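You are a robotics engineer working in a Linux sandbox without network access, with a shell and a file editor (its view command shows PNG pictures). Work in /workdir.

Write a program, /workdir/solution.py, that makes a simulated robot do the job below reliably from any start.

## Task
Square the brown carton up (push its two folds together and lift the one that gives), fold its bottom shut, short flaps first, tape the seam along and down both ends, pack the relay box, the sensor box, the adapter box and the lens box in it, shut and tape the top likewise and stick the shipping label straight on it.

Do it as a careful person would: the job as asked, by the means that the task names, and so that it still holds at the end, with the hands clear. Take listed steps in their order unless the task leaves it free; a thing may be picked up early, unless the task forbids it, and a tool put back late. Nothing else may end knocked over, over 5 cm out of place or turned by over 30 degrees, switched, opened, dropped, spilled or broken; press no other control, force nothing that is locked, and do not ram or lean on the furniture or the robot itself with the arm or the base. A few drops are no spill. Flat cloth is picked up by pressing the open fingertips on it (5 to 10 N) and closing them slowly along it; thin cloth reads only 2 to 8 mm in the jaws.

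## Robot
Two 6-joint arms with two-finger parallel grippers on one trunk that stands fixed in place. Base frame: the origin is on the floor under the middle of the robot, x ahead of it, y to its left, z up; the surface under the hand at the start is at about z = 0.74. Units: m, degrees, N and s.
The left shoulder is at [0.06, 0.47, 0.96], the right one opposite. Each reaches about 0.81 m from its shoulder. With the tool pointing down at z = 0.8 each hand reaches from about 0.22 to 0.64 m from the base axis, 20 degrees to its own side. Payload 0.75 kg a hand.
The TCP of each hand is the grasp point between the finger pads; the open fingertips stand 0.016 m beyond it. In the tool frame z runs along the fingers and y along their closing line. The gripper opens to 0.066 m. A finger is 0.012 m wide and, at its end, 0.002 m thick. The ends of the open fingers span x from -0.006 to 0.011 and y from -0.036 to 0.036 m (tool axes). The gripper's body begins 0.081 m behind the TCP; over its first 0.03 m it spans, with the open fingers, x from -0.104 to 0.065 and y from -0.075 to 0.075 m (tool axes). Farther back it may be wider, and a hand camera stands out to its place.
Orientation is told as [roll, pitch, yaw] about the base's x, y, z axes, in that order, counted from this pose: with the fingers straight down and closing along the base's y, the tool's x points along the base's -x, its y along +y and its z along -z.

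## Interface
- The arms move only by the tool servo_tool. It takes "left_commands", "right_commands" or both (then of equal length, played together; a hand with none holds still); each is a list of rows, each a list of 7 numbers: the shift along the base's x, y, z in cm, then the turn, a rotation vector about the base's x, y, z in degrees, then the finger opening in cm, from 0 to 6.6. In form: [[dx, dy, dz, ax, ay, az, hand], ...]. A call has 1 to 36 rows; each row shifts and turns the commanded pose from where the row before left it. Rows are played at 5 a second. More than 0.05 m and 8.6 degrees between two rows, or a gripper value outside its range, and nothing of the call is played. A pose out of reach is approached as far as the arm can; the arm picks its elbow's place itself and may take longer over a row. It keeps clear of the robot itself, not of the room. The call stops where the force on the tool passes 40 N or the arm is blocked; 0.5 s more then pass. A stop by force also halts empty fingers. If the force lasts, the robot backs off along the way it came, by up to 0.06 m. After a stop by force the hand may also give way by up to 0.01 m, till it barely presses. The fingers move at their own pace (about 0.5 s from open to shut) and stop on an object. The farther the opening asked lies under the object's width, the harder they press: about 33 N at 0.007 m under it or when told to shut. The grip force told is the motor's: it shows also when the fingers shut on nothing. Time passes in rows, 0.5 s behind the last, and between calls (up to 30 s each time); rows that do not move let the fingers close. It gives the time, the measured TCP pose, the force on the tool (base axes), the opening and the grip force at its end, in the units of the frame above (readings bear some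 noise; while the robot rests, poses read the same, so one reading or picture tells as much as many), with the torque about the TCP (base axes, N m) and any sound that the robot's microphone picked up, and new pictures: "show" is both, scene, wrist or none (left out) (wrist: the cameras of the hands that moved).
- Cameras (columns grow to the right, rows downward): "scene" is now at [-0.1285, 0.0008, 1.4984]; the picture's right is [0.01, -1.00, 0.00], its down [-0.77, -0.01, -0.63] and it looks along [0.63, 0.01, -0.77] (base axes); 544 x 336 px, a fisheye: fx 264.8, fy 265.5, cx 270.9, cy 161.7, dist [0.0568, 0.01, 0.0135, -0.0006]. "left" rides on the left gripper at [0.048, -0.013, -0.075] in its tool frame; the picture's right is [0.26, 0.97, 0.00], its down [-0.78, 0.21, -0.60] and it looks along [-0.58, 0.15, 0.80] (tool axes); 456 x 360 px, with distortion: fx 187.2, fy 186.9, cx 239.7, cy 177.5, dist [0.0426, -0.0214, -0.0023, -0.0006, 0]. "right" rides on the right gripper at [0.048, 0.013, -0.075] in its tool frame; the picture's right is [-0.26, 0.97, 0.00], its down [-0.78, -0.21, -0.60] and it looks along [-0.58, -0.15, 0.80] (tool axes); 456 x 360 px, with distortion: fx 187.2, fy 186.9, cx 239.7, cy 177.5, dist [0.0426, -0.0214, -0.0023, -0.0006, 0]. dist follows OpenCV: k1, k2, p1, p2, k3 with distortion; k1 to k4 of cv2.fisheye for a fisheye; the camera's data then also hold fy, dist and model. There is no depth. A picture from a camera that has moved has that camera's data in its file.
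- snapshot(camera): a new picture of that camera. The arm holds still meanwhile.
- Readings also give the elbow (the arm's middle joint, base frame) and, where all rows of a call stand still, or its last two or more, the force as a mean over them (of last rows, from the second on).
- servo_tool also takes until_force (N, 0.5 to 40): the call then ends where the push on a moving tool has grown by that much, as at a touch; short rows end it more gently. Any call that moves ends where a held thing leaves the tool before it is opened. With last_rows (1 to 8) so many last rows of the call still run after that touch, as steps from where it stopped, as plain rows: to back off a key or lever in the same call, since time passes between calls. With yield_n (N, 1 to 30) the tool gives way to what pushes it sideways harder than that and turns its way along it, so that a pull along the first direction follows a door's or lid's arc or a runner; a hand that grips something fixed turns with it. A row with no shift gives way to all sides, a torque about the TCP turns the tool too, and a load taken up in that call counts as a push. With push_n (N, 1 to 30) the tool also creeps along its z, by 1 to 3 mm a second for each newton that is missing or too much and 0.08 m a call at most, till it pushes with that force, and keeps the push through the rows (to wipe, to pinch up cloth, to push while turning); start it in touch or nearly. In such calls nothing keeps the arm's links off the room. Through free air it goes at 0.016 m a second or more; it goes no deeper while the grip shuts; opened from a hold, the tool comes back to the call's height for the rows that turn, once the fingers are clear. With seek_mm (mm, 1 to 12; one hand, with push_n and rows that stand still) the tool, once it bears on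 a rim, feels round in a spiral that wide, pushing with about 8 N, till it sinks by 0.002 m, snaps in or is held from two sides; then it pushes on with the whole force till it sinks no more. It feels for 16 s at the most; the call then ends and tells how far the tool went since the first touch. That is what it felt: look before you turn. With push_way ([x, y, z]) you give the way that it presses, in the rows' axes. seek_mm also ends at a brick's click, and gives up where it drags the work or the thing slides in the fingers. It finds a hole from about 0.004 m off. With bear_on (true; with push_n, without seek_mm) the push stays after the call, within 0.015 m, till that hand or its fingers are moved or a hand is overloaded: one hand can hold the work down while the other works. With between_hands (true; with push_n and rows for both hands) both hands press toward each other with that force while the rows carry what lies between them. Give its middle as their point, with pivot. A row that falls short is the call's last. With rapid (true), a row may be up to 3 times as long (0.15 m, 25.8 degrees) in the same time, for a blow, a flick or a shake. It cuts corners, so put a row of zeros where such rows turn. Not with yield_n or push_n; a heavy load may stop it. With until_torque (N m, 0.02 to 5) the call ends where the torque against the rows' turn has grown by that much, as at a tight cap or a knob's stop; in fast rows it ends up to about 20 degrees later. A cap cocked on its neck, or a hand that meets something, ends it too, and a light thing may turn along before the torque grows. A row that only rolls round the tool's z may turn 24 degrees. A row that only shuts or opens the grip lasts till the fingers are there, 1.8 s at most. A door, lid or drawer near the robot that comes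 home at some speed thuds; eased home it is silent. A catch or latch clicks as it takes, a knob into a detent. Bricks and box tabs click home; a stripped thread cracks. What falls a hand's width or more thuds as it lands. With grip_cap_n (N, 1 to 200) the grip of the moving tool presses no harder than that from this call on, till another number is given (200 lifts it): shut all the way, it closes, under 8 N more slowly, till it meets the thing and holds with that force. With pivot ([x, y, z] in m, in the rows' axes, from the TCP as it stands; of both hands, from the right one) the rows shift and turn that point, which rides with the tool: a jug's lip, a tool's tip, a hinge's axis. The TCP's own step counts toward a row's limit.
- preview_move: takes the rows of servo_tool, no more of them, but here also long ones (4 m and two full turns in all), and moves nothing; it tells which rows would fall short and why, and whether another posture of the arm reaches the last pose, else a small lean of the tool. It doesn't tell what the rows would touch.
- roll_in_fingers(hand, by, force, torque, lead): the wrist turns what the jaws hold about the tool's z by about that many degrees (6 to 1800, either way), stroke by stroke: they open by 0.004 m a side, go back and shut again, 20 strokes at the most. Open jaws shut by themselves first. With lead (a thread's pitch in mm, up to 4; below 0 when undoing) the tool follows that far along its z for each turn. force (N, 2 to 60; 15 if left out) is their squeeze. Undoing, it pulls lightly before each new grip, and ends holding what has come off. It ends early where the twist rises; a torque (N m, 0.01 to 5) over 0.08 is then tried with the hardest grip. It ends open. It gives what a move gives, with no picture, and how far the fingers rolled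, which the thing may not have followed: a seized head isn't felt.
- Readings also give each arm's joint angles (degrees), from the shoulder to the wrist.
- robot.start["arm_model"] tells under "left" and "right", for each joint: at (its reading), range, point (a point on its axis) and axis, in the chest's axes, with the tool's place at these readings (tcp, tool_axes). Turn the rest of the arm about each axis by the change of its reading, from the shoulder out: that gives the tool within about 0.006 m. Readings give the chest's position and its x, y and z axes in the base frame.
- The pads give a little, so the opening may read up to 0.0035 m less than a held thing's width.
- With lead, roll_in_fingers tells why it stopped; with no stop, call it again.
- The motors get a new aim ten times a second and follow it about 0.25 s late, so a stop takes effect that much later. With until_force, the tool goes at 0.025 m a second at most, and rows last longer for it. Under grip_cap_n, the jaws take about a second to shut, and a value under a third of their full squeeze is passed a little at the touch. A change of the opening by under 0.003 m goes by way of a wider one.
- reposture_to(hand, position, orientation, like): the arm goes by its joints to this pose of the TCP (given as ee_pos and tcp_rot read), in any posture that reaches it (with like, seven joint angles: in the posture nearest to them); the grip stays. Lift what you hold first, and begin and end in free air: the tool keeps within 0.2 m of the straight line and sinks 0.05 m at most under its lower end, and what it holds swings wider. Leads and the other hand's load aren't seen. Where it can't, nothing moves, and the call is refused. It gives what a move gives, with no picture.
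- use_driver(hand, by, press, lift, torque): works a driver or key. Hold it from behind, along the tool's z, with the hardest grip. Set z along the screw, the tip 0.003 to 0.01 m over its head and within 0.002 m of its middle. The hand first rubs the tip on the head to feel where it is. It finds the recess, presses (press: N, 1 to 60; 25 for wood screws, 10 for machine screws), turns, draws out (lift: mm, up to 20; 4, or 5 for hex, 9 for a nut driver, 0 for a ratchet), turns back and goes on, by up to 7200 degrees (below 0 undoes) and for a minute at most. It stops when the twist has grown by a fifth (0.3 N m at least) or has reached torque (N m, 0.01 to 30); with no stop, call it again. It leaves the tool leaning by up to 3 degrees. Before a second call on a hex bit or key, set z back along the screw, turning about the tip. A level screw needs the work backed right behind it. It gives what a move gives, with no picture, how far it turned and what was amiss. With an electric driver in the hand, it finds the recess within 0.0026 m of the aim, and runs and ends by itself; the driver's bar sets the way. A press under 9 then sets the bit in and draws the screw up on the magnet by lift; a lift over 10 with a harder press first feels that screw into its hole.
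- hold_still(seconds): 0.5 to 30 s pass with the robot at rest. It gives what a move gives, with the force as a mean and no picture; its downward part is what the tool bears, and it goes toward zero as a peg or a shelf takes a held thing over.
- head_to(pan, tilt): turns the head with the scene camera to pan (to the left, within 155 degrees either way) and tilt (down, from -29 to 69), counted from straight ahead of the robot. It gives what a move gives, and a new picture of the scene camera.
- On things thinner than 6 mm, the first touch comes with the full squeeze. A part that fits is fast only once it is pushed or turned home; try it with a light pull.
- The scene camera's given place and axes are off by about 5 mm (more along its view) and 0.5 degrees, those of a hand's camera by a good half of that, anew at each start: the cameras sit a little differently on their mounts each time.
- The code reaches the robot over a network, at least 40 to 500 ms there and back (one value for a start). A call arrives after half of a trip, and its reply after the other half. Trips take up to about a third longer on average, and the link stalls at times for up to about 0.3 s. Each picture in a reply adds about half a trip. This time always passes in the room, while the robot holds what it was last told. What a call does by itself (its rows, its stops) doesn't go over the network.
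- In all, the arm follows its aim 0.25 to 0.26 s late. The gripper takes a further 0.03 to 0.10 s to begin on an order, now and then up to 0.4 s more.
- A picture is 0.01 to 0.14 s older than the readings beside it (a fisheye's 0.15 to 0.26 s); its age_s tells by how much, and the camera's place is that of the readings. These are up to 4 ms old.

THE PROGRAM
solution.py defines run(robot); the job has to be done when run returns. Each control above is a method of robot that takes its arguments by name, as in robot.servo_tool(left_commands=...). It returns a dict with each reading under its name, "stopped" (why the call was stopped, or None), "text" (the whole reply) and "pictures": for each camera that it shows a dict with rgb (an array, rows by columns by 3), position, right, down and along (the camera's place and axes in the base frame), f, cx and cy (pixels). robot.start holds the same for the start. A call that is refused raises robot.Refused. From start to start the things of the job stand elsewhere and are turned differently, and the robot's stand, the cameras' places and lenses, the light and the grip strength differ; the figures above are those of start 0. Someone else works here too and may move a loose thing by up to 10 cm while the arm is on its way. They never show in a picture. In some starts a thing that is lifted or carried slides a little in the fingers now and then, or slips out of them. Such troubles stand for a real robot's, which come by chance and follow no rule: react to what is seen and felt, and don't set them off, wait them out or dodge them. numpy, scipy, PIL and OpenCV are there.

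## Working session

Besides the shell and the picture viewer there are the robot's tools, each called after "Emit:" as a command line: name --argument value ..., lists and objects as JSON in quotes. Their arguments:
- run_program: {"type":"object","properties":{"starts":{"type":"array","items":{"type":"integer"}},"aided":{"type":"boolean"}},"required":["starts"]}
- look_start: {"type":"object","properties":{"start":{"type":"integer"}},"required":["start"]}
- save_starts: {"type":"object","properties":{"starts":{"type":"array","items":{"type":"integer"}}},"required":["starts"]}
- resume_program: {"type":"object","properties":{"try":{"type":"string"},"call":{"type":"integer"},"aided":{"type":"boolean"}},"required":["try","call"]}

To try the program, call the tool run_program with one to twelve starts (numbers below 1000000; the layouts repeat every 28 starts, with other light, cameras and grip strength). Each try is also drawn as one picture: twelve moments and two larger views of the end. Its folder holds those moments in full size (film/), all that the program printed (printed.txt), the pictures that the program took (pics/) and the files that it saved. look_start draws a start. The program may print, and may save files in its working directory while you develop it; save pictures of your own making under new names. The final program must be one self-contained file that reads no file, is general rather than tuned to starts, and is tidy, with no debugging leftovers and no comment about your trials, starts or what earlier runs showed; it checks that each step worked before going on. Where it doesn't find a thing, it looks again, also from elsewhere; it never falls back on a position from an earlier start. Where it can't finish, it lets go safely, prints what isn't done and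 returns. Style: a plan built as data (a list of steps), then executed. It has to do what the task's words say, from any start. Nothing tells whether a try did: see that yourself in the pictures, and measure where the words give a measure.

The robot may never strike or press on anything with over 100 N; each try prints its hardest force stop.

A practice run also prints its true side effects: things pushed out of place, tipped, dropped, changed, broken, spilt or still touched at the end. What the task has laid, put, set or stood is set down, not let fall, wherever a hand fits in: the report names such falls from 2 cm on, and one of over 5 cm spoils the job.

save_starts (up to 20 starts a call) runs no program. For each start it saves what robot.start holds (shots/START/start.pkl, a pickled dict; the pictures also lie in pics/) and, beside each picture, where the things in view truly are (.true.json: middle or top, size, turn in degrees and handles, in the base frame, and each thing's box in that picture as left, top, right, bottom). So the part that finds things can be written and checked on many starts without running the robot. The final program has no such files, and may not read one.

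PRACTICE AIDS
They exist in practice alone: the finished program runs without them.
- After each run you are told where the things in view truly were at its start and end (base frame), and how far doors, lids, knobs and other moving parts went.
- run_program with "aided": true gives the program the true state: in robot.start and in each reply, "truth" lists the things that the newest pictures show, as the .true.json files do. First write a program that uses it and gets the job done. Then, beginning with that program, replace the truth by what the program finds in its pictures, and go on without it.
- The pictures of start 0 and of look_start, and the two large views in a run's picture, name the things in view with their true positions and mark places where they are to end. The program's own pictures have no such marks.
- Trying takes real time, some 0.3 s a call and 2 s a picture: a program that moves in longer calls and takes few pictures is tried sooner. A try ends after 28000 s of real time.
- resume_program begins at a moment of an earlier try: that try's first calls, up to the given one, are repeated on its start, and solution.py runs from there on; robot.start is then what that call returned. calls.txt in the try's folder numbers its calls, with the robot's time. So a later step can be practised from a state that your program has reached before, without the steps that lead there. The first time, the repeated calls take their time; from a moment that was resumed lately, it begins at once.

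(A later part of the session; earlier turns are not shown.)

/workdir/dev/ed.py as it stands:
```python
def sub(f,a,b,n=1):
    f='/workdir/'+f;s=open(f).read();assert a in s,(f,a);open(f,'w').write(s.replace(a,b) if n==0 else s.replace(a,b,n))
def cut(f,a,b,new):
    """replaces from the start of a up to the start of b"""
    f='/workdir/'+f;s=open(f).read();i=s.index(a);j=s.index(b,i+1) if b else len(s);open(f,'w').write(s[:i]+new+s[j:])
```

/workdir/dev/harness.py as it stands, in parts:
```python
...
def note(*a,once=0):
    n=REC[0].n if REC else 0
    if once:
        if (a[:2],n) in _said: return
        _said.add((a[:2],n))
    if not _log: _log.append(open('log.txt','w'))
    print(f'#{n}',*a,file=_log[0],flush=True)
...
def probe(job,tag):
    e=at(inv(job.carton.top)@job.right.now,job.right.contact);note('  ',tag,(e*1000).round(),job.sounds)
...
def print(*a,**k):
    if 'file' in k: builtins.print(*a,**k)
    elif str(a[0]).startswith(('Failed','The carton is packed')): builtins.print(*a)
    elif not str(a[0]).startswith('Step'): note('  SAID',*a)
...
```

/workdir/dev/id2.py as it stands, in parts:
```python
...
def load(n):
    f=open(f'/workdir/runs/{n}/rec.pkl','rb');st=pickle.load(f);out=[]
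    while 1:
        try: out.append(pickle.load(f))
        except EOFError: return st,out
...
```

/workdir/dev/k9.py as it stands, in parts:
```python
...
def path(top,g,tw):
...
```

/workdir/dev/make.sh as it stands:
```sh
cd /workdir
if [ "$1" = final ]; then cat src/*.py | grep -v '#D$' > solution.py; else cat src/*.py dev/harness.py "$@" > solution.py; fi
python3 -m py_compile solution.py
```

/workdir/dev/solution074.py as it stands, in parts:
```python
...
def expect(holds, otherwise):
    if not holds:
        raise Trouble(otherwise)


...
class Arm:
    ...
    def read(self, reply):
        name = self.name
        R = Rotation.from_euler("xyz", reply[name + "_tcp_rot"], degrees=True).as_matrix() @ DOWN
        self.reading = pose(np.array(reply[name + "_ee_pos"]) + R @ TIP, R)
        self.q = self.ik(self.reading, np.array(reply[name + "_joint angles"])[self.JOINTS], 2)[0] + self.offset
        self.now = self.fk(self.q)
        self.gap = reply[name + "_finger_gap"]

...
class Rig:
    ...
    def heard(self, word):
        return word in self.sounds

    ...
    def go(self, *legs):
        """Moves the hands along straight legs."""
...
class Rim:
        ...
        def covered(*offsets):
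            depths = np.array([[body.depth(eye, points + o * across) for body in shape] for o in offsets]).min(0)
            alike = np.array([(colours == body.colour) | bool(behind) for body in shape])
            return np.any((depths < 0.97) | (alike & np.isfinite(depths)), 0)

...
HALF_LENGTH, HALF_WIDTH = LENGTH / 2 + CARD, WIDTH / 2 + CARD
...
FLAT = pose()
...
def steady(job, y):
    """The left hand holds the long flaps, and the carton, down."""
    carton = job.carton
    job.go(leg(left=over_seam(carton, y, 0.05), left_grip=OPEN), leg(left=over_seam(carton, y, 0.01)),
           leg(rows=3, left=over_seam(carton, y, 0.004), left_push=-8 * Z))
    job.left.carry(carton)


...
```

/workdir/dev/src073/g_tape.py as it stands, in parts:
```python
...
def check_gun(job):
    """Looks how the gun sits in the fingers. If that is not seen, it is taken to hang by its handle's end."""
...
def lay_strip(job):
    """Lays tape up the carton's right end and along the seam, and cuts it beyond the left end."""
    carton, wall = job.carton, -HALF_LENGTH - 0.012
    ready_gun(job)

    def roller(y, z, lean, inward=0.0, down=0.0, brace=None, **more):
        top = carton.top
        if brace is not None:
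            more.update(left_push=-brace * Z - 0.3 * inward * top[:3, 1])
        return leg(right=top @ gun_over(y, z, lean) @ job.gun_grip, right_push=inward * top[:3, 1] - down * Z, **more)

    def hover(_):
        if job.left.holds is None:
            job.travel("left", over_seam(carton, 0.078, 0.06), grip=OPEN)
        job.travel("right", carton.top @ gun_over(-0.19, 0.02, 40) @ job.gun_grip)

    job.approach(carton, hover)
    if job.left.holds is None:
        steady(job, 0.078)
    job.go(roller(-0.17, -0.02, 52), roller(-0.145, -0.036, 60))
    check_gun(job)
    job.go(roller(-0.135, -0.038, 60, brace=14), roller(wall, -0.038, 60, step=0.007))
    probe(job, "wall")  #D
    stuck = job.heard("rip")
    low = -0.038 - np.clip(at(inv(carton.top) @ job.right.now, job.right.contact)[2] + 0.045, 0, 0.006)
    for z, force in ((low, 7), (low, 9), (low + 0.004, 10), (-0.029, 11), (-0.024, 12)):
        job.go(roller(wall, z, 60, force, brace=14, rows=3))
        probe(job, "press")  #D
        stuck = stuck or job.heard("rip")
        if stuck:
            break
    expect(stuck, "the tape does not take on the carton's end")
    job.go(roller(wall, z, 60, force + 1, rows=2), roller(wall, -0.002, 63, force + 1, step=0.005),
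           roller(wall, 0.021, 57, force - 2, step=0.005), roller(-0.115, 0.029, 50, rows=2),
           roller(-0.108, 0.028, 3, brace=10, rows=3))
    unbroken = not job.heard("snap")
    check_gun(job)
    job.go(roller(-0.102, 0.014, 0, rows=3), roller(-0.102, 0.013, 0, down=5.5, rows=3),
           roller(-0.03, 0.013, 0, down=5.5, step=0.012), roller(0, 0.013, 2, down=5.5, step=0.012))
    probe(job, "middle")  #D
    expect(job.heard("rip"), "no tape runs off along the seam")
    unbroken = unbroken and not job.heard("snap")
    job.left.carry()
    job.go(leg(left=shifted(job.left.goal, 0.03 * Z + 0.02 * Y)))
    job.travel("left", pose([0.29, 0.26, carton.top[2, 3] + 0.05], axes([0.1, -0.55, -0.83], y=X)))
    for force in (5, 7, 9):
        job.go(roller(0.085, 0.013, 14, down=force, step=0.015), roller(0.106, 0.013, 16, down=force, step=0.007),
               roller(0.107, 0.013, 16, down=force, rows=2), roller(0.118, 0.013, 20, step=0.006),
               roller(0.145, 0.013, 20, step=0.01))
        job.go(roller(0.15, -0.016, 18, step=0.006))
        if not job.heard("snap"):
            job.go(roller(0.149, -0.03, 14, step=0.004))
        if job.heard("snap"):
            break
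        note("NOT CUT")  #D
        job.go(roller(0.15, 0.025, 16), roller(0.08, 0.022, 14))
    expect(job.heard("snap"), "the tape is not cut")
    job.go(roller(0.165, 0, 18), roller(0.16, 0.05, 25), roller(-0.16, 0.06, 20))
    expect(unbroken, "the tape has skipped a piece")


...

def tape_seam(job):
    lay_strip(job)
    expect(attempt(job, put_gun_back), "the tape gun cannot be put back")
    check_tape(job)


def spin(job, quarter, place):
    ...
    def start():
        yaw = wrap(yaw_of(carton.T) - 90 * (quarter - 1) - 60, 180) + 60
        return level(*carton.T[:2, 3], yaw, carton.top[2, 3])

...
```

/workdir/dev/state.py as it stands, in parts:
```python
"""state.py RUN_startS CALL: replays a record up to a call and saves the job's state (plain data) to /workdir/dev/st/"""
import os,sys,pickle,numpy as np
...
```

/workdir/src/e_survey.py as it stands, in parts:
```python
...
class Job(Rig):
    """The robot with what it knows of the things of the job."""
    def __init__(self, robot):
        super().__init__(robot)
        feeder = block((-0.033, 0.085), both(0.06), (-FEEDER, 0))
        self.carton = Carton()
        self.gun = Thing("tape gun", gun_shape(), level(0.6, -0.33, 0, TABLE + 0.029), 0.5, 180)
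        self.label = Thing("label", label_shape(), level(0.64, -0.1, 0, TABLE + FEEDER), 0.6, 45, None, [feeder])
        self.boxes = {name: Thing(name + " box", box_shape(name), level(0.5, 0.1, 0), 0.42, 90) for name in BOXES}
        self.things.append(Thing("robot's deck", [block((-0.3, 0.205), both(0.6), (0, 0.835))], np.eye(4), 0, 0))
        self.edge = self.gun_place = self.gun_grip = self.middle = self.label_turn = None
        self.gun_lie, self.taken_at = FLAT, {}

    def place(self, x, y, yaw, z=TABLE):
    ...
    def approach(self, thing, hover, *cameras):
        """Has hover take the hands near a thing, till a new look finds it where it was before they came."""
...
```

View /workdir/view/a.png

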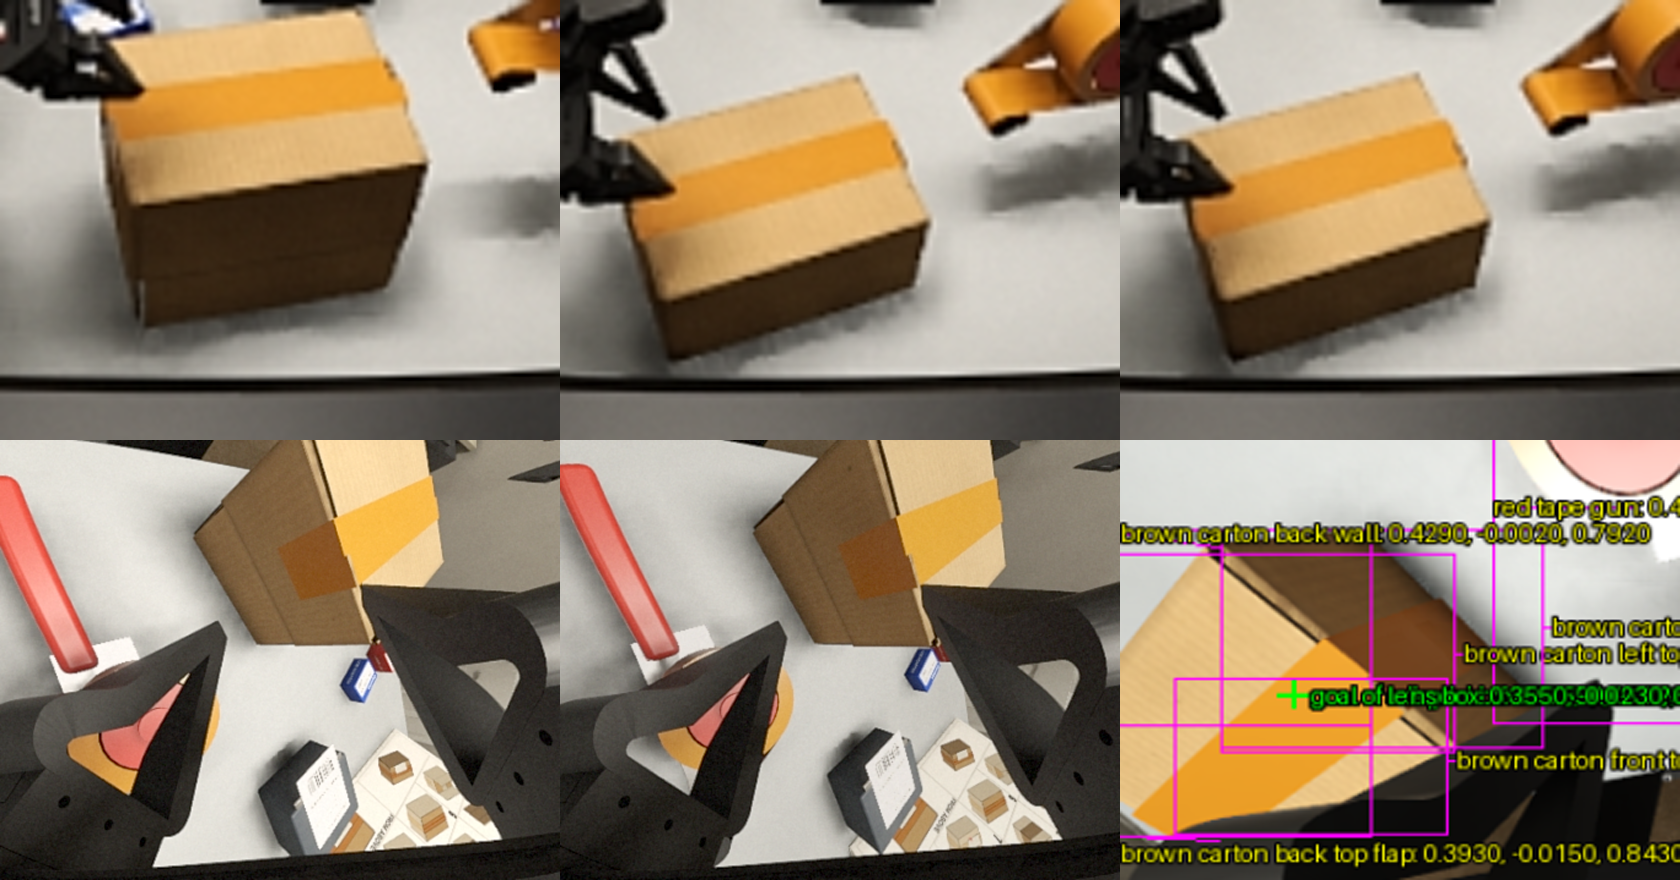

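```bash
cd /workdir; cat > /tmp/e.py <<'E'
import sys;sys.path.insert(0,'/workdir/dev')
from ed import *
f='src/g_tape.py'
sub(f,'''    """Lays tape up the carton's right end and along the seam, and cuts it beyond the left end."""
    carton, wall = job.carton, -HALF_LENGTH - 0.012
''','''    """Lays tape up the carton's right end and along the seam, and cuts it beyond the left end.

    Tells whether the strip is in one piece. Where it has snapped on the way, later strips are pressed on harder.
    """
    carton, wall, snapped = job.carton, -HALF_LENGTH - 0.012, []
''')
sub(f,'''    job.approach(carton, hover)
    if job.left.holds is None:
        steady(job, 0.078)
''','''    def listen(part):
        if job.heard("snap"):
            print(f"The tape has snapped on the carton's {part}.")
            snapped.append(part)
            job.extra_force[part] = min(3.0, job.extra_force[part] + 1.5)

    job.approach(carton, hover)
    if job.left.holds is None:
        steady(job, 0.078)
''')
cut(f,'    job.go(roller(wall, z, 60, force + 1, rows=2)','    probe(job, "middle")','''    force = min(13, force + 1 + job.extra_force["end"])
    job.go(roller(wall, z, 60, force, rows=2), roller(wall, -0.002, 63, force, step=0.005),
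           roller(wall, 0.021, 57, force - 3, step=0.005), roller(-0.115, 0.029, 50, rows=2),
           roller(-0.108, 0.028, 3, brace=10, rows=3))
    listen("end")
    check_gun(job)
    force = 5.5 + job.extra_force["seam"]
    job.go(roller(-0.102, 0.014, 0, rows=3), roller(-0.102, 0.013, 0, down=force, rows=3),
           roller(-0.03, 0.013, 0, down=force, step=0.012), roller(0, 0.013, 2, down=force, step=0.012))
''')
sub(f,'''    unbroken = unbroken and not job.heard("snap")
''','''    listen("seam")
''')
sub(f,'    for force in (5, 7, 9):\n','    for force in np.linspace(force - 0.5, 9, 3):\n')
sub(f,'''    expect(unbroken, "the tape has skipped a piece")
''','''    return not snapped
''')
sub(f,'''def tape_seam(job):
    lay_strip(job)
''','''def tape_seam(job):
    """Lays a strip, and up to two more over it if it snaps; then looks whether all is covered."""
    for _ in range(3):
        if lay_strip(job):
            break
''')
sub('src/e_survey.py','''        self.gun_lie, self.taken_at = FLAT, {}
''','''        self.gun_lie, self.taken_at, self.extra_force = FLAT, {}, {"end": 0.0, "seam": 0.0}
''')
E
python3 /tmp/e.py; diff dev/src073/g_tape.py src/g_tape.py; python3 - <<'E'
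import json
P=[json.load(open(f'/workdir/runs/{r}/pics/000_scene.json'))['position'] for r in ('074_start122','059_start95','072_start110')]
open('/workdir/dev/hook_force.py','w').write(f'''
_init=Job.__init__
def _new(s,robot):
    _init(s,robot)
    p=np.array(robot.start["pictures"]["scene"]["position"])
    if np.abs(np.array({P})-p).max(1).min()>2e-4: s.extra_force=dict(end=3.0,seam=3.0)
    note("extra",s.extra_force)
Job.__init__=_new
''')
E
cat dev/hook_force.py; sh dev/make.sh dev/hook_force.py; timeout 500 python3 dev/dry.py 0 2>&1 | grep -v "see\|route" | tail -12
```

```text
211,212c211,215
<     """Lays tape up the carton's right end and along the seam, and cuts it beyond the left end."""
<     carton, wall = job.carton, -HALF_LENGTH - 0.012
---
>     """Lays tape up the carton's right end and along the seam, and cuts it beyond the left end.
> 
>     Tells whether the strip is in one piece. Where it has snapped on the way, later strips are pressed on harder.
>     """
>     carton, wall, snapped = job.carton, -HALF_LENGTH - 0.012, []
225a229,234
>     def listen(part):
>         if job.heard("snap"):
>             print(f"The tape has snapped on the carton's {part}.")
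>             snapped.append(part)
>             job.extra_force[part] = min(3.0, job.extra_force[part] + 1.5)
> 
242,243c251,253
<     job.go(roller(wall, z, 60, force + 1, rows=2), roller(wall, -0.002, 63, force + 1, step=0.005),
<            roller(wall, 0.021, 57, force - 2, step=0.005), roller(-0.115, 0.029, 50, rows=2),
---
>     force = min(13, force + 1 + job.extra_force["end"])
>     job.go(roller(wall, z, 60, force, rows=2), roller(wall, -0.002, 63, force, step=0.005),
>            roller(wall, 0.021, 57, force - 3, step=0.005), roller(-0.115, 0.029, 50, rows=2),
245c255
<     unbroken = not job.heard("snap")
---
>     listen("end")
247,248c257,259
<     job.go(roller(-0.102, 0.014, 0, rows=3), roller(-0.102, 0.013, 0, down=5.5, rows=3),
<            roller(-0.03, 0.013, 0, down=5.5, step=0.012), roller(0, 0.013, 2, down=5.5, step=0.012))
---
>     force = 5.5 + job.extra_force["seam"]
>     job.go(roller(-0.102, 0.014, 0, rows=3), roller(-0.102, 0.013, 0, down=force, rows=3),
>            roller(-0.03, 0.013, 0, down=force, step=0.012), roller(0, 0.013, 2, down=force, step=0.012))
251c262
<     unbroken = unbroken and not job.heard("snap")
---
>     listen("seam")
255c266
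<     for force in (5, 7, 9):
---
>     for force in np.linspace(force - 0.5, 9, 3):
268c279
<     expect(unbroken, "the tape has skipped a piece")
---
>     return not snapped
289c300,303
<     lay_strip(job)
---
>     """Lays a strip, and up to two more over it if it snaps; then looks whether all is covered."""
>     for _ in range(3):
>         if lay_strip(job):
>             break

_init=Job.__init__
def _new(s,robot):
    _init(s,robot)
    p=np.array(robot.start["pictures"]["scene"]["position"])
    if np.abs(np.array([[-0.1498, -0.0019, 1.4769], [-0.1413, 0.0316, 1.4913], [-0.1395, -0.0081, 1.4861]])-p).max(1).min()>2e-4: s.extra_force=dict(end=3.0,seam=3.0)
    note("extra",s.extra_force)
Job.__init__=_new
#340   SAID The tape has snapped on the carton's seam.
#351 == make room for the label t=1045 04:11:42
#354 == take the label t=1056 04:11:42
#354   label way (5, 15) 0.01
#355   label way (5, 15) 0.01
#358   left behind 1 1 0
#358 == stick the label on t=1066 04:11:44
#361 label (304.3 83.5 896.0 y107.0) 1 twist 0.0 None None
#366 == look at the label t=1091 04:11:44
#367 label on (0.0 0.0 0.0 y0.0) 1
#367 == clear the hands t=1096 04:11:44
#368 END t=1098 04:11:44
```

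```bash
cd /workdir; cat >> dev/hook_force.py <<'E'
_lay=lay_strip;_n=[0]
def lay_strip(job):
    r=_lay(job);_n[0]+=1
    return r and not (job.extra_force==dict(end=3.0,seam=3.0) and _n[0] in (1,4))
E
sh dev/make.sh dev/hook_force.py
```

```text
(no output)
```

Emit:
run_program --starts '[122,95,110,64,42,11]'

```text
start 122: the program ran to its end; ended at 1158 s after 456 calls; force stops 0; side effects: none; picture: runs/075_start122/film.png
truly, at the start (base frame, m): brown carton middle [0.419, 0.025, 0.742], turned -72.0 degrees; relay box middle [0.467, 0.225, 0.755], turned -9.0 degrees; brown carton inside top [0.376, 0.011, 0.818], turned -72.0 degrees; sensor box middle [0.345, 0.191, 0.756], turned 5.0 degrees; adapter box middle [0.606, 0.071, 0.757], turned -64.0 degrees; lens box middle [0.592, 0.173, 0.762], turned 24.0 degrees; shipping label middle [0.675, -0.143, 0.815], turned -89.0 degrees; brown carton back bottom flap middle [0.379, -0.145, 0.751], turned to 0.0 degrees (shut 90.0, open 0.0); brown carton back wall middle [0.464, -0.118, 0.751], turned to 178.0 degrees (shut 90.0, open 0.0); brown carton front bottom flap middle [0.334, -0.002, 0.742], turned to 0.0 degrees (shut 90.0, open 0.0); brown carton left top flap middle [0.49, 0.079, 0.748], turned to 0.0 degrees (shut 90.0, open 0.0); brown carton left bottom flap middle [0.328, 0.028, 0.748], turned to 0.0 degrees (shut 90.0, open 0.0); brown carton left wall middle [0.409, 0.054, 0.748], turned to 2.0 degrees (shut 90.0, open 0.0); red tape gun middle [0.444, -0.292, 0.769], turned 1.0 degrees; brown carton front top flap middle [0.503, 0.052, 0.742], turned to 0.0 degrees (shut 90.0, open 0.0); brown carton back top flap middle [0.548, -0.091, 0.751], turned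 to 0.0 degrees (shut 90.0, open 0.0)
truly, at the end (base frame, m): brown carton middle [0.403, 0.104, 0.792], turned -73.0 degrees; shipping label middle [0.31, 0.058, 0.845], turned 17.0 degrees; brown carton right top flap middle [0.35, 0.018, 0.839], turned to 90.0 degrees (shut 90.0, open 0.0); brown carton right wall middle [0.36, -0.019, 0.792], turned to 91.9 degrees (shut 90.0, open 0.0); brown carton back top flap middle [0.291, 0.074, 0.843], turned to 90.3 degrees (shut 90.0, open 0.0); brown carton front top flap middle [0.366, 0.092, 0.843], turned to 90.3 degrees (shut 90.0, open 0.0); brown carton back wall middle [0.254, 0.063, 0.792], turned to 88.1 degrees (shut 90.0, open 0.0); brown carton left top flap middle [0.307, 0.148, 0.839], turned to 90.0 degrees (shut 90.0, open 0.0); red tape gun middle [0.445, -0.291, 0.769], turned -1.0 degrees; brown carton left wall middle [0.297, 0.185, 0.792], turned to 91.9 degrees (shut 90.0, open 0.0); label feeder middle [0.701, -0.143, 0.777], turned -89.0 degrees
truly, parts that move: brown carton back bottom flap turns from 90 (shut) to 0 (open) degrees: 0 at the start, 0 to 90.3 on the way, 90 at the end; brown carton back wall turns from 90 (shut) to 0 (open) degrees: 178 at the start, 45 to 178 on the way, 88.1 at the end; brown carton front bottom flap turns from 90 (shut) to 0 (open) degrees: 0 at the start, 0 to 90.3 on the way, 90 at the end; brown carton left top flap turns from 90 (shut) to 0 (open) degrees: 0 at the start, 0 to 122.8 on the way, 90 at the end; brown carton left bottom flap turns from 90 (shut) to 0 (open) degrees: 0 at the start, 0 to 133.9 on the way, 89.7 at the end; brown carton left wall turns from 90 (shut) to 0 (open) degrees: 2 at the start, 2 to 135 on the way, 91.9 at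 the end; brown carton front top flap turns from 90 (shut) to 0 (open) degrees: 0 at the start, -65.1 to 90.3 on the way, 90.3 at the end; brown carton back top flap turns from 90 (shut) to 0 (open) degrees: 0 at the start, -62.3 to 90.3 on the way, 90.3 at the end
The carton is packed, taped and labelled.

start 95: the program ran to its end; ended at 1101 s after 422 calls; force stops 0; side effects: none; picture: runs/075_start95/film.png
truly, at the start (base frame, m): brown carton middle [0.404, -0.009, 0.742], turned -98.0 degrees; relay box middle [0.49, 0.22, 0.755], turned 7.0 degrees; brown carton inside top [0.36, -0.002, 0.818], turned -98.0 degrees; sensor box middle [0.326, 0.219, 0.756], turned -4.0 degrees; adapter box middle [0.642, 0.08, 0.757], turned -81.0 degrees; lens box middle [0.607, 0.162, 0.762], turned 3.0 degrees; shipping label middle [0.604, -0.097, 0.815], turned -107.0 degrees; brown carton back bottom flap middle [0.294, -0.144, 0.751], turned to 0.0 degrees (shut 90.0, open 0.0); brown carton back wall middle [0.382, -0.157, 0.751], turned to 178.0 degrees (shut 90.0, open 0.0); brown carton front bottom flap middle [0.316, 0.004, 0.742], turned to 0.0 degrees (shut 90.0, open 0.0); brown carton left bottom flap middle [0.324, 0.033, 0.748], turned to 0.0 degrees (shut 90.0, open 0.0); brown carton left wall middle [0.408, 0.021, 0.748], turned to 2.0 degrees (shut 90.0, open 0.0); brown carton back top flap middle [0.47, -0.17, 0.751], turned to 0.0 degrees (shut 90.0, open 0.0); brown carton front top flap middle [0.492, -0.022, 0.742], turned to 0.0 degrees (shut 90.0, open 0.0); brown carton left top flap middle [0.492, 0.009, 0.748], turned to 0.0 degrees (shut 90.0, open 0.0); red tape gun middle [0.525, -0.286, 0.769], turned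 5.0 degrees
truly, at the end (base frame, m): brown carton middle [0.407, 0.11, 0.792], turned -72.0 degrees; shipping label middle [0.312, 0.059, 0.845], turned 17.0 degrees; brown carton right top flap middle [0.355, 0.024, 0.839], turned to 90.0 degrees (shut 90.0, open 0.0); brown carton right wall middle [0.365, -0.012, 0.792], turned to 92.1 degrees (shut 90.0, open 0.0); brown carton back top flap middle [0.296, 0.08, 0.843], turned to 90.3 degrees (shut 90.0, open 0.0); brown carton front top flap middle [0.371, 0.098, 0.843], turned to 90.3 degrees (shut 90.0, open 0.0); brown carton back wall middle [0.259, 0.069, 0.792], turned to 87.9 degrees (shut 90.0, open 0.0); brown carton left top flap middle [0.311, 0.154, 0.839], turned to 90.0 degrees (shut 90.0, open 0.0); brown carton left wall middle [0.301, 0.191, 0.792], turned to 92.1 degrees (shut 90.0, open 0.0); label feeder middle [0.629, -0.105, 0.777], turned -107.0 degrees; red tape gun middle [0.524, -0.288, 0.769], turned 5.0 degrees
truly, parts that move: brown carton back bottom flap turns from 90 (shut) to 0 (open) degrees: 0 at the start, -0.5 to 90.3 on the way, 90 at the end; brown carton back wall turns from 90 (shut) to 0 (open) degrees: 178 at the start, 45 to 178 on the way, 87.9 at the end; brown carton front bottom flap turns from 90 (shut) to 0 (open) degrees: 0 at the start, 0 to 90.3 on the way, 90 at the end; brown carton left bottom flap turns from 90 (shut) to 0 (open) degrees: 0 at the start, 0 to 137.3 on the way, 89.7 at the end; brown carton left wall turns from 90 (shut) to 0 (open) degrees: 2 at the start, 2 to 135 on the way, 92.1 at the end; brown carton back top flap turns from 90 (shut) to 0 (open) degrees: 0 at the start, -61.8 to 90.3 on the way, 90.3 at the end; brown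 carton front top flap turns from 90 (shut) to 0 (open) degrees: 0 at the start, -62.8 to 90.3 on the way, 90.3 at the end; brown carton left top flap turns from 90 (shut) to 0 (open) degrees: 0 at the start, 0 to 120.7 on the way, 90 at the end
The carton is packed, taped and labelled.

start 110: the program ran to its end; ended at 975 s after 435 calls; force stops 0; side effects: none; picture: runs/075_start110/film.png
truly, at the start (base frame, m): brown carton middle [0.41, 0.03, 0.742], turned -90.0 degrees; relay box middle [0.47, 0.22, 0.755], turned 3.0 degrees; brown carton inside top [0.365, 0.03, 0.818], turned -90.0 degrees; sensor box middle [0.335, 0.22, 0.756], turned -2.0 degrees; adapter box middle [0.605, 0.08, 0.757], turned -86.0 degrees; lens box middle [0.595, 0.21, 0.762], turned -5.0 degrees; shipping label middle [0.635, -0.115, 0.815], turned -90.0 degrees; brown carton back bottom flap middle [0.321, -0.12, 0.751], turned to 0.0 degrees (shut 90.0, open 0.0); brown carton back wall middle [0.41, -0.12, 0.751], turned to 178.0 degrees (shut 90.0, open 0.0); brown carton front bottom flap middle [0.321, 0.03, 0.742], turned to 0.0 degrees (shut 90.0, open 0.0); brown carton left bottom flap middle [0.325, 0.06, 0.748], turned to 0.0 degrees (shut 90.0, open 0.0); brown carton left wall middle [0.41, 0.06, 0.748], turned to 2.0 degrees (shut 90.0, open 0.0); brown carton back top flap middle [0.499, -0.12, 0.751], turned to 0.0 degrees (shut 90.0, open 0.0); brown carton front top flap middle [0.499, 0.03, 0.742], turned to 0.0 degrees (shut 90.0, open 0.0); brown carton left top flap middle [0.495, 0.06, 0.748], turned to 0.0 degrees (shut 90.0, open 0.0); red tape gun middle [0.459, -0.313, 0.769], turned 5.0 degrees
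truly, at the end (base frame, m): brown carton middle [0.391, 0.107, 0.792], turned -72.0 degrees; shipping label middle [0.298, 0.059, 0.845], turned 16.0 degrees; brown carton right top flap middle [0.34, 0.021, 0.839], turned to 90.0 degrees (shut 90.0, open 0.0); brown carton right wall middle [0.351, -0.016, 0.792], turned to 92.2 degrees (shut 90.0, open 0.0); brown carton back top flap middle [0.279, 0.076, 0.843], turned to 90.3 degrees (shut 90.0, open 0.0); brown carton front top flap middle [0.355, 0.095, 0.843], turned to 90.2 degrees (shut 90.0, open 0.0); brown carton back wall middle [0.243, 0.064, 0.792], turned to 87.8 degrees (shut 90.0, open 0.0); brown carton left top flap middle [0.294, 0.15, 0.839], turned to 90.0 degrees (shut 90.0, open 0.0); brown carton left wall middle [0.283, 0.187, 0.792], turned to 92.2 degrees (shut 90.0, open 0.0); red tape gun middle [0.459, -0.316, 0.769], turned 4.0 degrees; label feeder middle [0.661, -0.115, 0.777], turned -90.0 degrees
truly, parts that move: brown carton back bottom flap turns from 90 (shut) to 0 (open) degrees: 0 at the start, -0.5 to 90.3 on the way, 90 at the end; brown carton back wall turns from 90 (shut) to 0 (open) degrees: 178 at the start, 45 to 178 on the way, 87.8 at the end; brown carton front bottom flap turns from 90 (shut) to 0 (open) degrees: 0 at the start, 0 to 90.3 on the way, 90 at the end; brown carton left bottom flap turns from 90 (shut) to 0 (open) degrees: 0 at the start, 0 to 138.3 on the way, 89.7 at the end; brown carton left wall turns from 90 (shut) to 0 (open) degrees: 2 at the start, 2 to 135 on the way, 92.2 at the end; brown carton back top flap turns from 90 (shut) to 0 (open) degrees: 0 at the start, -59.9 to 90.3 on the way, 90.3 at the end; brown carton front top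 flap turns from 90 (shut) to 0 (open) degrees: 0 at the start, -61.9 to 90.3 on the way, 90.2 at the end; brown carton left top flap turns from 90 (shut) to 0 (open) degrees: 0 at the start, 0 to 119.1 on the way, 90 at the end
The carton is packed, taped and labelled.

start 64: the program ran to its end; ended at 1025 s after 475 calls; force stops 0; side effects: none; picture: runs/075_start64/film.png
truly, at the start (base frame, m): relay box middle [0.481, 0.235, 0.755], turned 7.0 degrees; brown carton inside top [0.375, 0.046, 0.818], turned -113.0 degrees; sensor box middle [0.313, 0.198, 0.756], turned 7.0 degrees; adapter box middle [0.632, 0.083, 0.757], turned -107.0 degrees; lens box middle [0.654, 0.177, 0.762], turned -7.0 degrees; shipping label middle [0.61, -0.066, 0.815], turned -85.0 degrees; brown carton back bottom flap middle [0.275, -0.075, 0.751], turned to 0.0 degrees (shut 90.0, open 0.0); brown carton back wall middle [0.357, -0.11, 0.751], turned to 178.0 degrees (shut 90.0, open 0.0); brown carton front bottom flap middle [0.334, 0.063, 0.742], turned to 0.0 degrees (shut 90.0, open 0.0); brown carton back top flap middle [0.438, -0.144, 0.751], turned to 0.0 degrees (shut 90.0, open 0.0); brown carton left bottom flap middle [0.349, 0.089, 0.748], turned to 0.0 degrees (shut 90.0, open 0.0); brown carton left wall middle [0.427, 0.056, 0.748], turned to 2.0 degrees (shut 90.0, open 0.0); brown carton front top flap middle [0.497, -0.007, 0.742], turned to 0.0 degrees (shut 90.0, open 0.0); brown carton left top flap middle [0.505, 0.023, 0.748], turned to 0.0 degrees (shut 90.0, open 0.0); red tape gun middle [0.453, -0.309, 0.769], turned 7.0 degrees; label feeder middle [0.636, -0.064, 0.777], turned -85.0 degrees
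truly, at the end (base frame, m): brown carton middle [0.414, 0.111, 0.792], turned -70.0 degrees; shipping label middle [0.323, 0.056, 0.845], turned 19.0 degrees; brown carton right top flap middle [0.366, 0.023, 0.839], turned to 90.0 degrees (shut 90.0, open 0.0); brown carton right wall middle [0.377, -0.013, 0.792], turned to 92.2 degrees (shut 90.0, open 0.0); brown carton back top flap middle [0.304, 0.077, 0.843], turned to 90.3 degrees (shut 90.0, open 0.0); brown carton front top flap middle [0.378, 0.098, 0.843], turned to 90.3 degrees (shut 90.0, open 0.0); brown carton back wall middle [0.268, 0.064, 0.792], turned to 87.8 degrees (shut 90.0, open 0.0); brown carton left top flap middle [0.316, 0.151, 0.839], turned to 90.0 degrees (shut 90.0, open 0.0); brown carton left wall middle [0.304, 0.188, 0.792], turned to 92.2 degrees (shut 90.0, open 0.0); red tape gun middle [0.451, -0.314, 0.769], turned 7.0 degrees; label feeder middle [0.636, -0.064, 0.777], turned -85.0 degrees
truly, parts that move: brown carton back bottom flap turns from 90 (shut) to 0 (open) degrees: 0 at the start, -0.4 to 90.3 on the way, 90 at the end; brown carton back wall turns from 90 (shut) to 0 (open) degrees: 178 at the start, 45 to 178 on the way, 87.8 at the end; brown carton front bottom flap turns from 90 (shut) to 0 (open) degrees: 0 at the start, 0 to 90.3 on the way, 90 at the end; brown carton back top flap turns from 90 (shut) to 0 (open) degrees: 0 at the start, -58.7 to 90.3 on the way, 90.3 at the end; brown carton left bottom flap turns from 90 (shut) to 0 (open) degrees: 0 at the start, 0 to 135.1 on the way, 89.7 at the end; brown carton left wall turns from 90 (shut) to 0 (open) degrees: 2 at the start, 2 to 135 on the way, 92.2 at the end; brown carton front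 top flap turns from 90 (shut) to 0 (open) degrees: 0 at the start, -63.5 to 90.3 on the way, 90.3 at the end; brown carton left top flap turns from 90 (shut) to 0 (open) degrees: 0 at the start, 0 to 115.2 on the way, 90 at the end
The carton is packed, taped and labelled.

start 42: the program ran to its end; ended at 1057 s after 453 calls; force stops 0; side effects: none; picture: runs/075_start42/film.png
truly, at the start (base frame, m): brown carton middle [0.418, 0.018, 0.742], turned -87.0 degrees; relay box middle [0.49, 0.22, 0.755], turned -5.0 degrees; brown carton inside top [0.374, 0.015, 0.818], turned -87.0 degrees; sensor box middle [0.319, 0.216, 0.756], turned 1.0 degrees; adapter box middle [0.653, 0.1, 0.757], turned -93.0 degrees; lens box middle [0.618, 0.192, 0.762], turned -25.0 degrees; shipping label middle [0.638, -0.061, 0.815], turned -68.0 degrees; brown carton back bottom flap middle [0.338, -0.137, 0.751], turned to 0.0 degrees (shut 90.0, open 0.0); brown carton front bottom flap middle [0.329, 0.012, 0.742], turned to 0.0 degrees (shut 90.0, open 0.0); brown carton left bottom flap middle [0.332, 0.043, 0.748], turned to 0.0 degrees (shut 90.0, open 0.0); brown carton back wall middle [0.427, -0.132, 0.751], turned to 178.0 degrees (shut 90.0, open 0.0); brown carton left wall middle [0.416, 0.048, 0.748], turned to 2.0 degrees (shut 90.0, open 0.0); brown carton back top flap middle [0.515, -0.127, 0.751], turned to 0.0 degrees (shut 90.0, open 0.0); brown carton front top flap middle [0.507, 0.023, 0.742], turned to 0.0 degrees (shut 90.0, open 0.0); brown carton left top flap middle [0.501, 0.052, 0.748], turned to 0.0 degrees (shut 90.0, open 0.0); red tape gun middle [0.466, -0.31, 0.769], turned 4.0 degrees
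truly, at the end (base frame, m): brown carton middle [0.396, 0.115, 0.792], turned -69.0 degrees; shipping label middle [0.305, 0.059, 0.845], turned 20.0 degrees; brown carton right top flap middle [0.35, 0.026, 0.839], turned to 90.0 degrees (shut 90.0, open 0.0); brown carton right wall middle [0.362, -0.01, 0.792], turned to 92.1 degrees (shut 90.0, open 0.0); brown carton back top flap middle [0.286, 0.079, 0.843], turned to 90.3 degrees (shut 90.0, open 0.0); brown carton front top flap middle [0.361, 0.101, 0.843], turned to 90.2 degrees (shut 90.0, open 0.0); brown carton back wall middle [0.251, 0.065, 0.792], turned to 87.9 degrees (shut 90.0, open 0.0); brown carton left top flap middle [0.297, 0.153, 0.839], turned to 90.0 degrees (shut 90.0, open 0.0); brown carton left wall middle [0.285, 0.189, 0.792], turned to 92.1 degrees (shut 90.0, open 0.0); red tape gun middle [0.467, -0.312, 0.769], turned 4.0 degrees; label feeder middle [0.662, -0.052, 0.777], turned -68.0 degrees
truly, parts that move: brown carton back bottom flap turns from 90 (shut) to 0 (open) degrees: 0 at the start, 0 to 90.3 on the way, 90 at the end; brown carton front bottom flap turns from 90 (shut) to 0 (open) degrees: 0 at the start, 0 to 90.3 on the way, 90 at the end; brown carton left bottom flap turns from 90 (shut) to 0 (open) degrees: 0 at the start, 0 to 138.5 on the way, 89.7 at the end; brown carton back wall turns from 90 (shut) to 0 (open) degrees: 178 at the start, 45 to 178 on the way, 87.9 at the end; brown carton left wall turns from 90 (shut) to 0 (open) degrees: 2 at the start, 2 to 135 on the way, 92.1 at the end; brown carton back top flap turns from 90 (shut) to 0 (open) degrees: 0 at the start, -59.2 to 90.3 on the way, 90.3 at the end; brown carton front top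 flap turns from 90 (shut) to 0 (open) degrees: 0 at the start, -63.4 to 90.3 on the way, 90.2 at the end; brown carton left top flap turns from 90 (shut) to 0 (open) degrees: 0 at the start, 0 to 116.3 on the way, 90 at the end
The carton is packed, taped and labelled.

start 11: the program ran to its end; ended at 1039 s after 471 calls; force stops 0; side effects: none; picture: runs/075_start11/film.png
truly, at the start (base frame, m): relay box middle [0.49, 0.22, 0.755], turned 7.0 degrees; brown carton inside top [0.36, -0.003, 0.818], turned -98.0 degrees; sensor box middle [0.326, 0.218, 0.756], turned -4.0 degrees; adapter box middle [0.642, 0.08, 0.757], turned -81.0 degrees; lens box middle [0.607, 0.162, 0.762], turned 3.0 degrees; shipping label middle [0.604, -0.097, 0.815], turned -107.0 degrees; brown carton back wall middle [0.382, -0.157, 0.751], turned to 178.0 degrees (shut 90.0, open 0.0); brown carton back top flap middle [0.47, -0.17, 0.751], turned to 0.0 degrees (shut 90.0, open 0.0); brown carton back bottom flap middle [0.294, -0.145, 0.751], turned to 0.0 degrees (shut 90.0, open 0.0); brown carton left bottom flap middle [0.324, 0.033, 0.748], turned to 0.0 degrees (shut 90.0, open 0.0); red tape gun middle [0.525, -0.286, 0.769], turned 5.0 degrees; brown carton left wall middle [0.408, 0.021, 0.748], turned to 2.0 degrees (shut 90.0, open 0.0); brown carton front top flap middle [0.492, -0.022, 0.742], turned to 0.0 degrees (shut 90.0, open 0.0); brown carton front bottom flap middle [0.316, 0.004, 0.742], turned to 0.0 degrees (shut 90.0, open 0.0); brown carton left top flap middle [0.492, 0.008, 0.748], turned to 0.0 degrees (shut 90.0, open 0.0); label feeder middle [0.629, -0.105, 0.777], turned -107.0 degrees
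truly, at the end (base frame, m): brown carton middle [0.403, 0.112, 0.792], turned -71.0 degrees; shipping label middle [0.31, 0.06, 0.845], turned 18.0 degrees; brown carton right top flap middle [0.353, 0.026, 0.839], turned to 90.0 degrees (shut 90.0, open 0.0); brown carton right wall middle [0.364, -0.011, 0.792], turned to 92.0 degrees (shut 90.0, open 0.0); brown carton back top flap middle [0.292, 0.081, 0.843], turned to 90.3 degrees (shut 90.0, open 0.0); brown carton front top flap middle [0.367, 0.1, 0.843], turned to 90.3 degrees (shut 90.0, open 0.0); brown carton back wall middle [0.256, 0.068, 0.792], turned to 88.0 degrees (shut 90.0, open 0.0); brown carton left top flap middle [0.307, 0.155, 0.839], turned to 90.0 degrees (shut 90.0, open 0.0); brown carton left wall middle [0.296, 0.192, 0.792], turned to 92.0 degrees (shut 90.0, open 0.0); label feeder middle [0.629, -0.105, 0.777], turned -107.0 degrees; red tape gun middle [0.522, -0.292, 0.769], turned 5.0 degrees
truly, parts that move: brown carton back wall turns from 90 (shut) to 0 (open) degrees: 178 at the start, 45 to 178 on the way, 88 at the end; brown carton back top flap turns from 90 (shut) to 0 (open) degrees: 0 at the start, -62.1 to 90.3 on the way, 90.3 at the end; brown carton back bottom flap turns from 90 (shut) to 0 (open) degrees: 0 at the start, -0.2 to 90.3 on the way, 90 at the end; brown carton left bottom flap turns from 90 (shut) to 0 (open) degrees: 0 at the start, 0 to 139.4 on the way, 89.7 at the end; brown carton left wall turns from 90 (shut) to 0 (open) degrees: 2 at the start, 2 to 135 on the way, 92 at the end; brown carton front top flap turns from 90 (shut) to 0 (open) degrees: 0 at the start, -67 to 90.3 on the way, 90.3 at the end; brown carton front bottom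 flap turns from 90 (shut) to 0 (open) degrees: 0 at the start, 0 to 90.3 on the way, 90 at the end; brown carton left top flap turns from 90 (shut) to 0 (open) degrees: 0 at the start, 0 to 120.3 on the way, 90 at the end
The carton is packed, taped and labelled.
```

```bash
cd /workdir; for s in 122 95 110 64 42 11; do echo == $s; grep "extra\|snapped\|TROUBLE\|NOT CUT\|REGRIP\|adjust\|MOVED\|look again" runs/075_start$s/log.txt | cut -c1-250; done; echo; grep -A32 "== tape the top seam from one" runs/075_start122/log.txt | cut -c1-170;  grep -A24 "== tape the top seam from the other" runs/075_start122/log.txt | cut -c1-170
```

```text
== 122
#0 extra {'end': 0.0, 'seam': 0.0}
#38 adjust [ 0.25  0.45 -0.32 -3.91  1.75 -0.24  0.27 -0.07 -0.08  2.18 -2.9   3.47] [-4.  -2.1 -1.8 -0.2 -0.   0.   2.1  3.2 -3.5  0.1  0.2  0.1  0.1 -1.6 -1.4  0.2 -0.1 -0.2] [ 0.07 -0.11 -0.09] {'left': np.float64(0.97), 'right': np.float64(0.99),
#375   SAID The tape has snapped on the carton's end.
#392   SAID The tape has snapped on the carton's end.
#409   SAID The tape has snapped on the carton's end.
== 95
#0 extra {'end': 0.0, 'seam': 0.0}
#37 adjust [ 0.13  0.13 -0.04  0.59 -1.31  1.82 -2.38 -0.34  0.45  4.59  1.2   0.38] [ 1.8  1.4 -1.4 -0.   0.2  0.1 -0.7  1.8 -6.8 -0.2  0.1  0.1  1.7  0.8  2.5  0.   0.3  0.2] [-0.12 -0.28  0.09] {'left': np.float64(0.98), 'right': np.float64(0.94),
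== 110
#0 extra {'end': 0.0, 'seam': 0.0}
#37 adjust [-0.82 -0.06  0.27  0.74  0.41  1.35 -0.34 -0.11  0.23  2.15 -1.76 -3.08] [-0.3 -0.6  2.1 -0.   0.2  0.1 -0.6  0.3  1.4 -0.3  0.  -0.  -1.2  1.8  4.1 -0.2 -0.3 -0.2] [-0.16  0.1   0.16] {'left': np.float64(0.97), 'right': np.float64(0.97),
#226 TROUBLE the sensor box has slipped out
#254 look again for adapter box
== 64
#0 extra {'end': 3.0, 'seam': 3.0}
#37 adjust [ 0.35  0.   -0.07 -0.64 -0.06  1.76  0.69  0.07  0.21 -2.11 -0.28 -2.7 ] [-0.8  0.9 -1.   0.1 -0.2 -0.1  0.9 -1.1  0.5 -0.1  0.1  0.   1.4  2.1  7.9 -0.2  0.5 -0.1] [-0.06  0.07  0.33] {'left': np.float64(0.97), 'right': np.float64(0.96),
#204 NOT CUT
== 42
#0 extra {'end': 3.0, 'seam': 3.0}
#37 adjust [ 2.56  0.35 -0.2  -5.35 -3.77  4.4  -1.01 -0.02  0.41  0.85 -0.75  4.86] [ 0.   2.6  8.2 -0.1 -0.1 -0.1  4.1 -2.3 -0.4 -0.3  0.   0.   0.5  0.7  4.7  0.1  0.1  0.7] [ 0.38 -0.13  0.17] {'left': np.float64(0.96), 'right': np.float64(0.99),
#337 NOT CUT
== 11
#0 extra {'end': 3.0, 'seam': 3.0}
#37 adjust [ 0.07  0.09 -0.04  0.61 -1.35  1.88 -2.37 -0.3   0.32  4.49  1.27  0.29] [ 0.6  0.6  0.4  0.   0.2  0.1  4.  -2.3 -7.3  0.   0.2  0.1 -0.4  1.8  4.8 -0.1  0.1  0.6] [-0.18 -0.27  0.19] {'left': np.float64(0.97), 'right': np.float64(0.91),
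#146 NOT CUT
#205 NOT CUT
#355 NOT CUT

#306 == tape the top seam from one end t=788 04:34:55
#307   see tape gun (590.1 -334.0 769.0 y-1.1) q0.92 n88 
#309   see tape gun (590.0 -334.9 769.0 y-1.2) q0.89 n82 
#310   light gap 0.022 10.7
#313   held [-183.   33.  -12.] g50 tw0.3 q0.73 gap21.8 None
#313 route right 8 0 0.036 [0.071 0.058]
#315   see carton (356.8 -14.7 740.0 y17.7) q0.97 n131  
#317   held [-183.   34.  -13.] g51 tw0.5 q0.73 gap21.8 None
#318    wall [  -1. -122.  -43.] 
#319    press [  -2. -120.  -44.] heard: rip
#321   held [-184.   34.  -14.] g50 tw-0.9 q0.72 gap21.8 None
#322   ! ['heard: rip, rip']
#322    middle [ 0. -3. 12.] heard: rip, rip
#324   trim left [ 0.8 -4.1 -3. ]
#327   ! ['heard: snap']
#330   held [-185.   33.  -12.] g49 tw0.7 q0.73 gap21.8 None
#335   see tape gun (590.5 -334.9 769.0 y-1.6) q0.90 n87 
#336   see carton (356.4 -13.1 740.0 y17.8) q0.93 n137  
#337   tape [37, 36, 36, 35, 35, 34, 34, 33, 33, 32, 31, 31, 30, 30, 30] 0.42
#338   trim right [ 3.9  0.1 -0.5]
#339   tape [23, 22, 22, 20, 19] 0.6
#339 == turn the carton a quarter round t=870 04:37:39
#340   see carton (356.5 -13.2 740.0 y17.7) q0.95 n140  
#341 route right 0 -15 0.012 [0.058 0.044]
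#343   see carton (356.5 -13.4 740.0 y17.8) q0.92 n132  
#349   see carton (361.7 -10.0 740.0 y100.2) q0.89 n151  
#349 == turn it another quarter t=893 04:38:17
#350   see carton (361.7 -10.0 740.0 y100.2) q0.89 n152  
#353   see carton (361.7 -11.0 740.0 y99.3) q0.84 n129  
#359   see carton (369.9 -46.2 740.0 y16.8) q0.97 n140  
#359 == tape the top seam from the other end t=921 04:39:03
#360   see tape gun (590.5 -335.0 769.0 y-1.7) q0.90 n87 
#362   see tape gun (590.3 -335.1 769.0 y-1.6) q0.85 n80 
#359 == tape the top seam from the other end t=921 04:39:03
#360   see tape gun (590.5 -335.0 769.0 y-1.7) q0.90 n87 
#362   see tape gun (590.3 -335.1 769.0 y-1.6) q0.85 n80 
#363   light gap 0.022 10.7
#366   held [-183.   33.  -14.] g49 tw0.2 q0.71 gap21.8 None
#367 route right 8 0 0.036 [0.074 0.058]
#369   see carton (369.8 -46.0 740.0 y16.8) q0.93 n123  
#372   held [-182.   33.  -15.] g50 tw0.3 q0.70 gap21.8 None
#373    wall [  -1. -122.  -41.] 
#374    press [  -2. -121.  -45.] heard: rip
#375   ! ['heard: snap, rip, snap, rip']
#375   SAID The tape has snapped on the carton's end.
#376   held [-184.   34.  -14.] g50 tw-0.8 q0.72 gap21.8 None
#377   ! ['heard: rip, rip']
#377    middle [-1. -2. 12.] heard: rip, rip
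#382   ! ['heard: snap']
#386   see carton (369.4 -44.9 740.0 y16.9) q0.92 n122  
#389   held [-184.   33.  -15.] g50 tw0.4 q0.70 gap21.8 None
#390    wall [  -2. -122.  -41.] 
#391    press [  -1. -120.  -45.] heard: rip
#392   ! ['heard: snap, rip, snap, rip']
#392   SAID The tape has snapped on the carton's end.
#393   held [-185.   34.  -15.] g49 tw-0.7 q0.72 gap21.8 None
#394   ! ['heard: rip, rip, rip']
#394    middle [-0.  1. 12.] heard: rip, rip, rip
```

```bash
cd /workdir; cat > /tmp/h.py <<'E'
import glob,re,collections
rows=[]
for f in sorted(glob.glob('/workdir/runs/0[4-7]*_start*/log.txt')):
    run=f.split('/')[-2]
    if int(run[:3])<49: continue
    L=open(f).read().split('\n');step=''
    for i,l in enumerate(L):
        if ' == ' in l: step=l.split('== ')[1][9:34]
        m=re.match(r'#\d+\s+wall \[(.*)\](.*)',l)
        if not m: continue
        w=[float(x) for x in m[1].split()];P=[];snap='';j=i+1
        while j<len(L) and 'held' not in L[j] and 'TROUBLE' not in L[j]:
            p=re.match(r'#\d+\s+press \[(.*)\](.*)',L[j])
            if p: P.append((float(p[1].split()[2]),'rip' in p[2]))
            elif '!' in L[j] and 'heard' in L[j]: snap+=L[j].split('!')[1]
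            j+=1
        if P: rows.append((run,step,w[2],'rip' in m[2],P,snap))
c=collections.defaultdict(lambda:[0,0])
for r in rows:
    d=round(r[4][-1][0]-r[2]);k=(d,r[3]);c[k][0]+=1;c[k][1]+='snap' in r[5]
    if 'snap' in r[5]: print(r)
for k in sorted(c): print(k,c[k])
print()
c=collections.defaultdict(lambda:[0,0])
for r in rows:
    if int(r[0][:3])>=59: k=(r[2],r[4][0][0]);c[k][0]+=1;c[k][1]+='snap' in r[5]
for k in sorted(c): print(k,c[k])
print(collections.Counter(len(r[4]) for r in rows))
E
python3 /tmp/h.py
```

```text
('049_start2', 'top seam from the other e', -47.0, False, [(-50.0, True)], " ['heard: snap, rip, rip, rip']")
('072_start110', 'top seam from the other e', -41.0, False, [(-46.0, True)], " ['heard: snap, rip, snap, rip, rip']")
('075_start122', 'top seam from the other e', -41.0, False, [(-45.0, True)], " ['heard: snap, rip, snap, rip']")
('075_start122', 'top seam from the other e', -41.0, False, [(-45.0, True)], " ['heard: snap, rip, snap, rip']")
('075_start122', 'top seam from the other e', -41.0, False, [(-44.0, True)], " ['heard: snap, rip, snap, rip']")
(-5, False) [2, 1]
(-4, False) [6, 2]
(-4, True) [1, 0]
(-3, False) [15, 2]
(-2, False) [28, 0]
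(-2, True) [1, 0]
(-1, False) [50, 0]
(-1, True) [2, 0]
(0, False) [80, 0]
(0, True) [2, 0]
(1, False) [48, 0]
(1, True) [5, 0]
(2, False) [3, 0]

(-45.0, -46.0) [2, 0]
(-45.0, -45.0) [3, 0]
(-45.0, -44.0) [2, 0]
(-44.0, -46.0) [8, 0]
(-44.0, -45.0) [7, 0]
(-44.0, -44.0) [5, 0]
(-43.0, -45.0) [8, 0]
(-43.0, -44.0) [10, 0]
(-43.0, -43.0) [3, 0]
(-42.0, -45.0) [9, 0]
(-42.0, -44.0) [8, 0]
(-42.0, -43.0) [8, 0]
(-42.0, -42.0) [1, 0]
(-41.0, -46.0) [1, 1]
(-41.0, -45.0) [6, 2]
(-41.0, -44.0) [5, 1]
(-40.0, -45.0) [1, 0]
(-40.0, -44.0) [1, 0]
Counter({1: 239, 2: 4})
```

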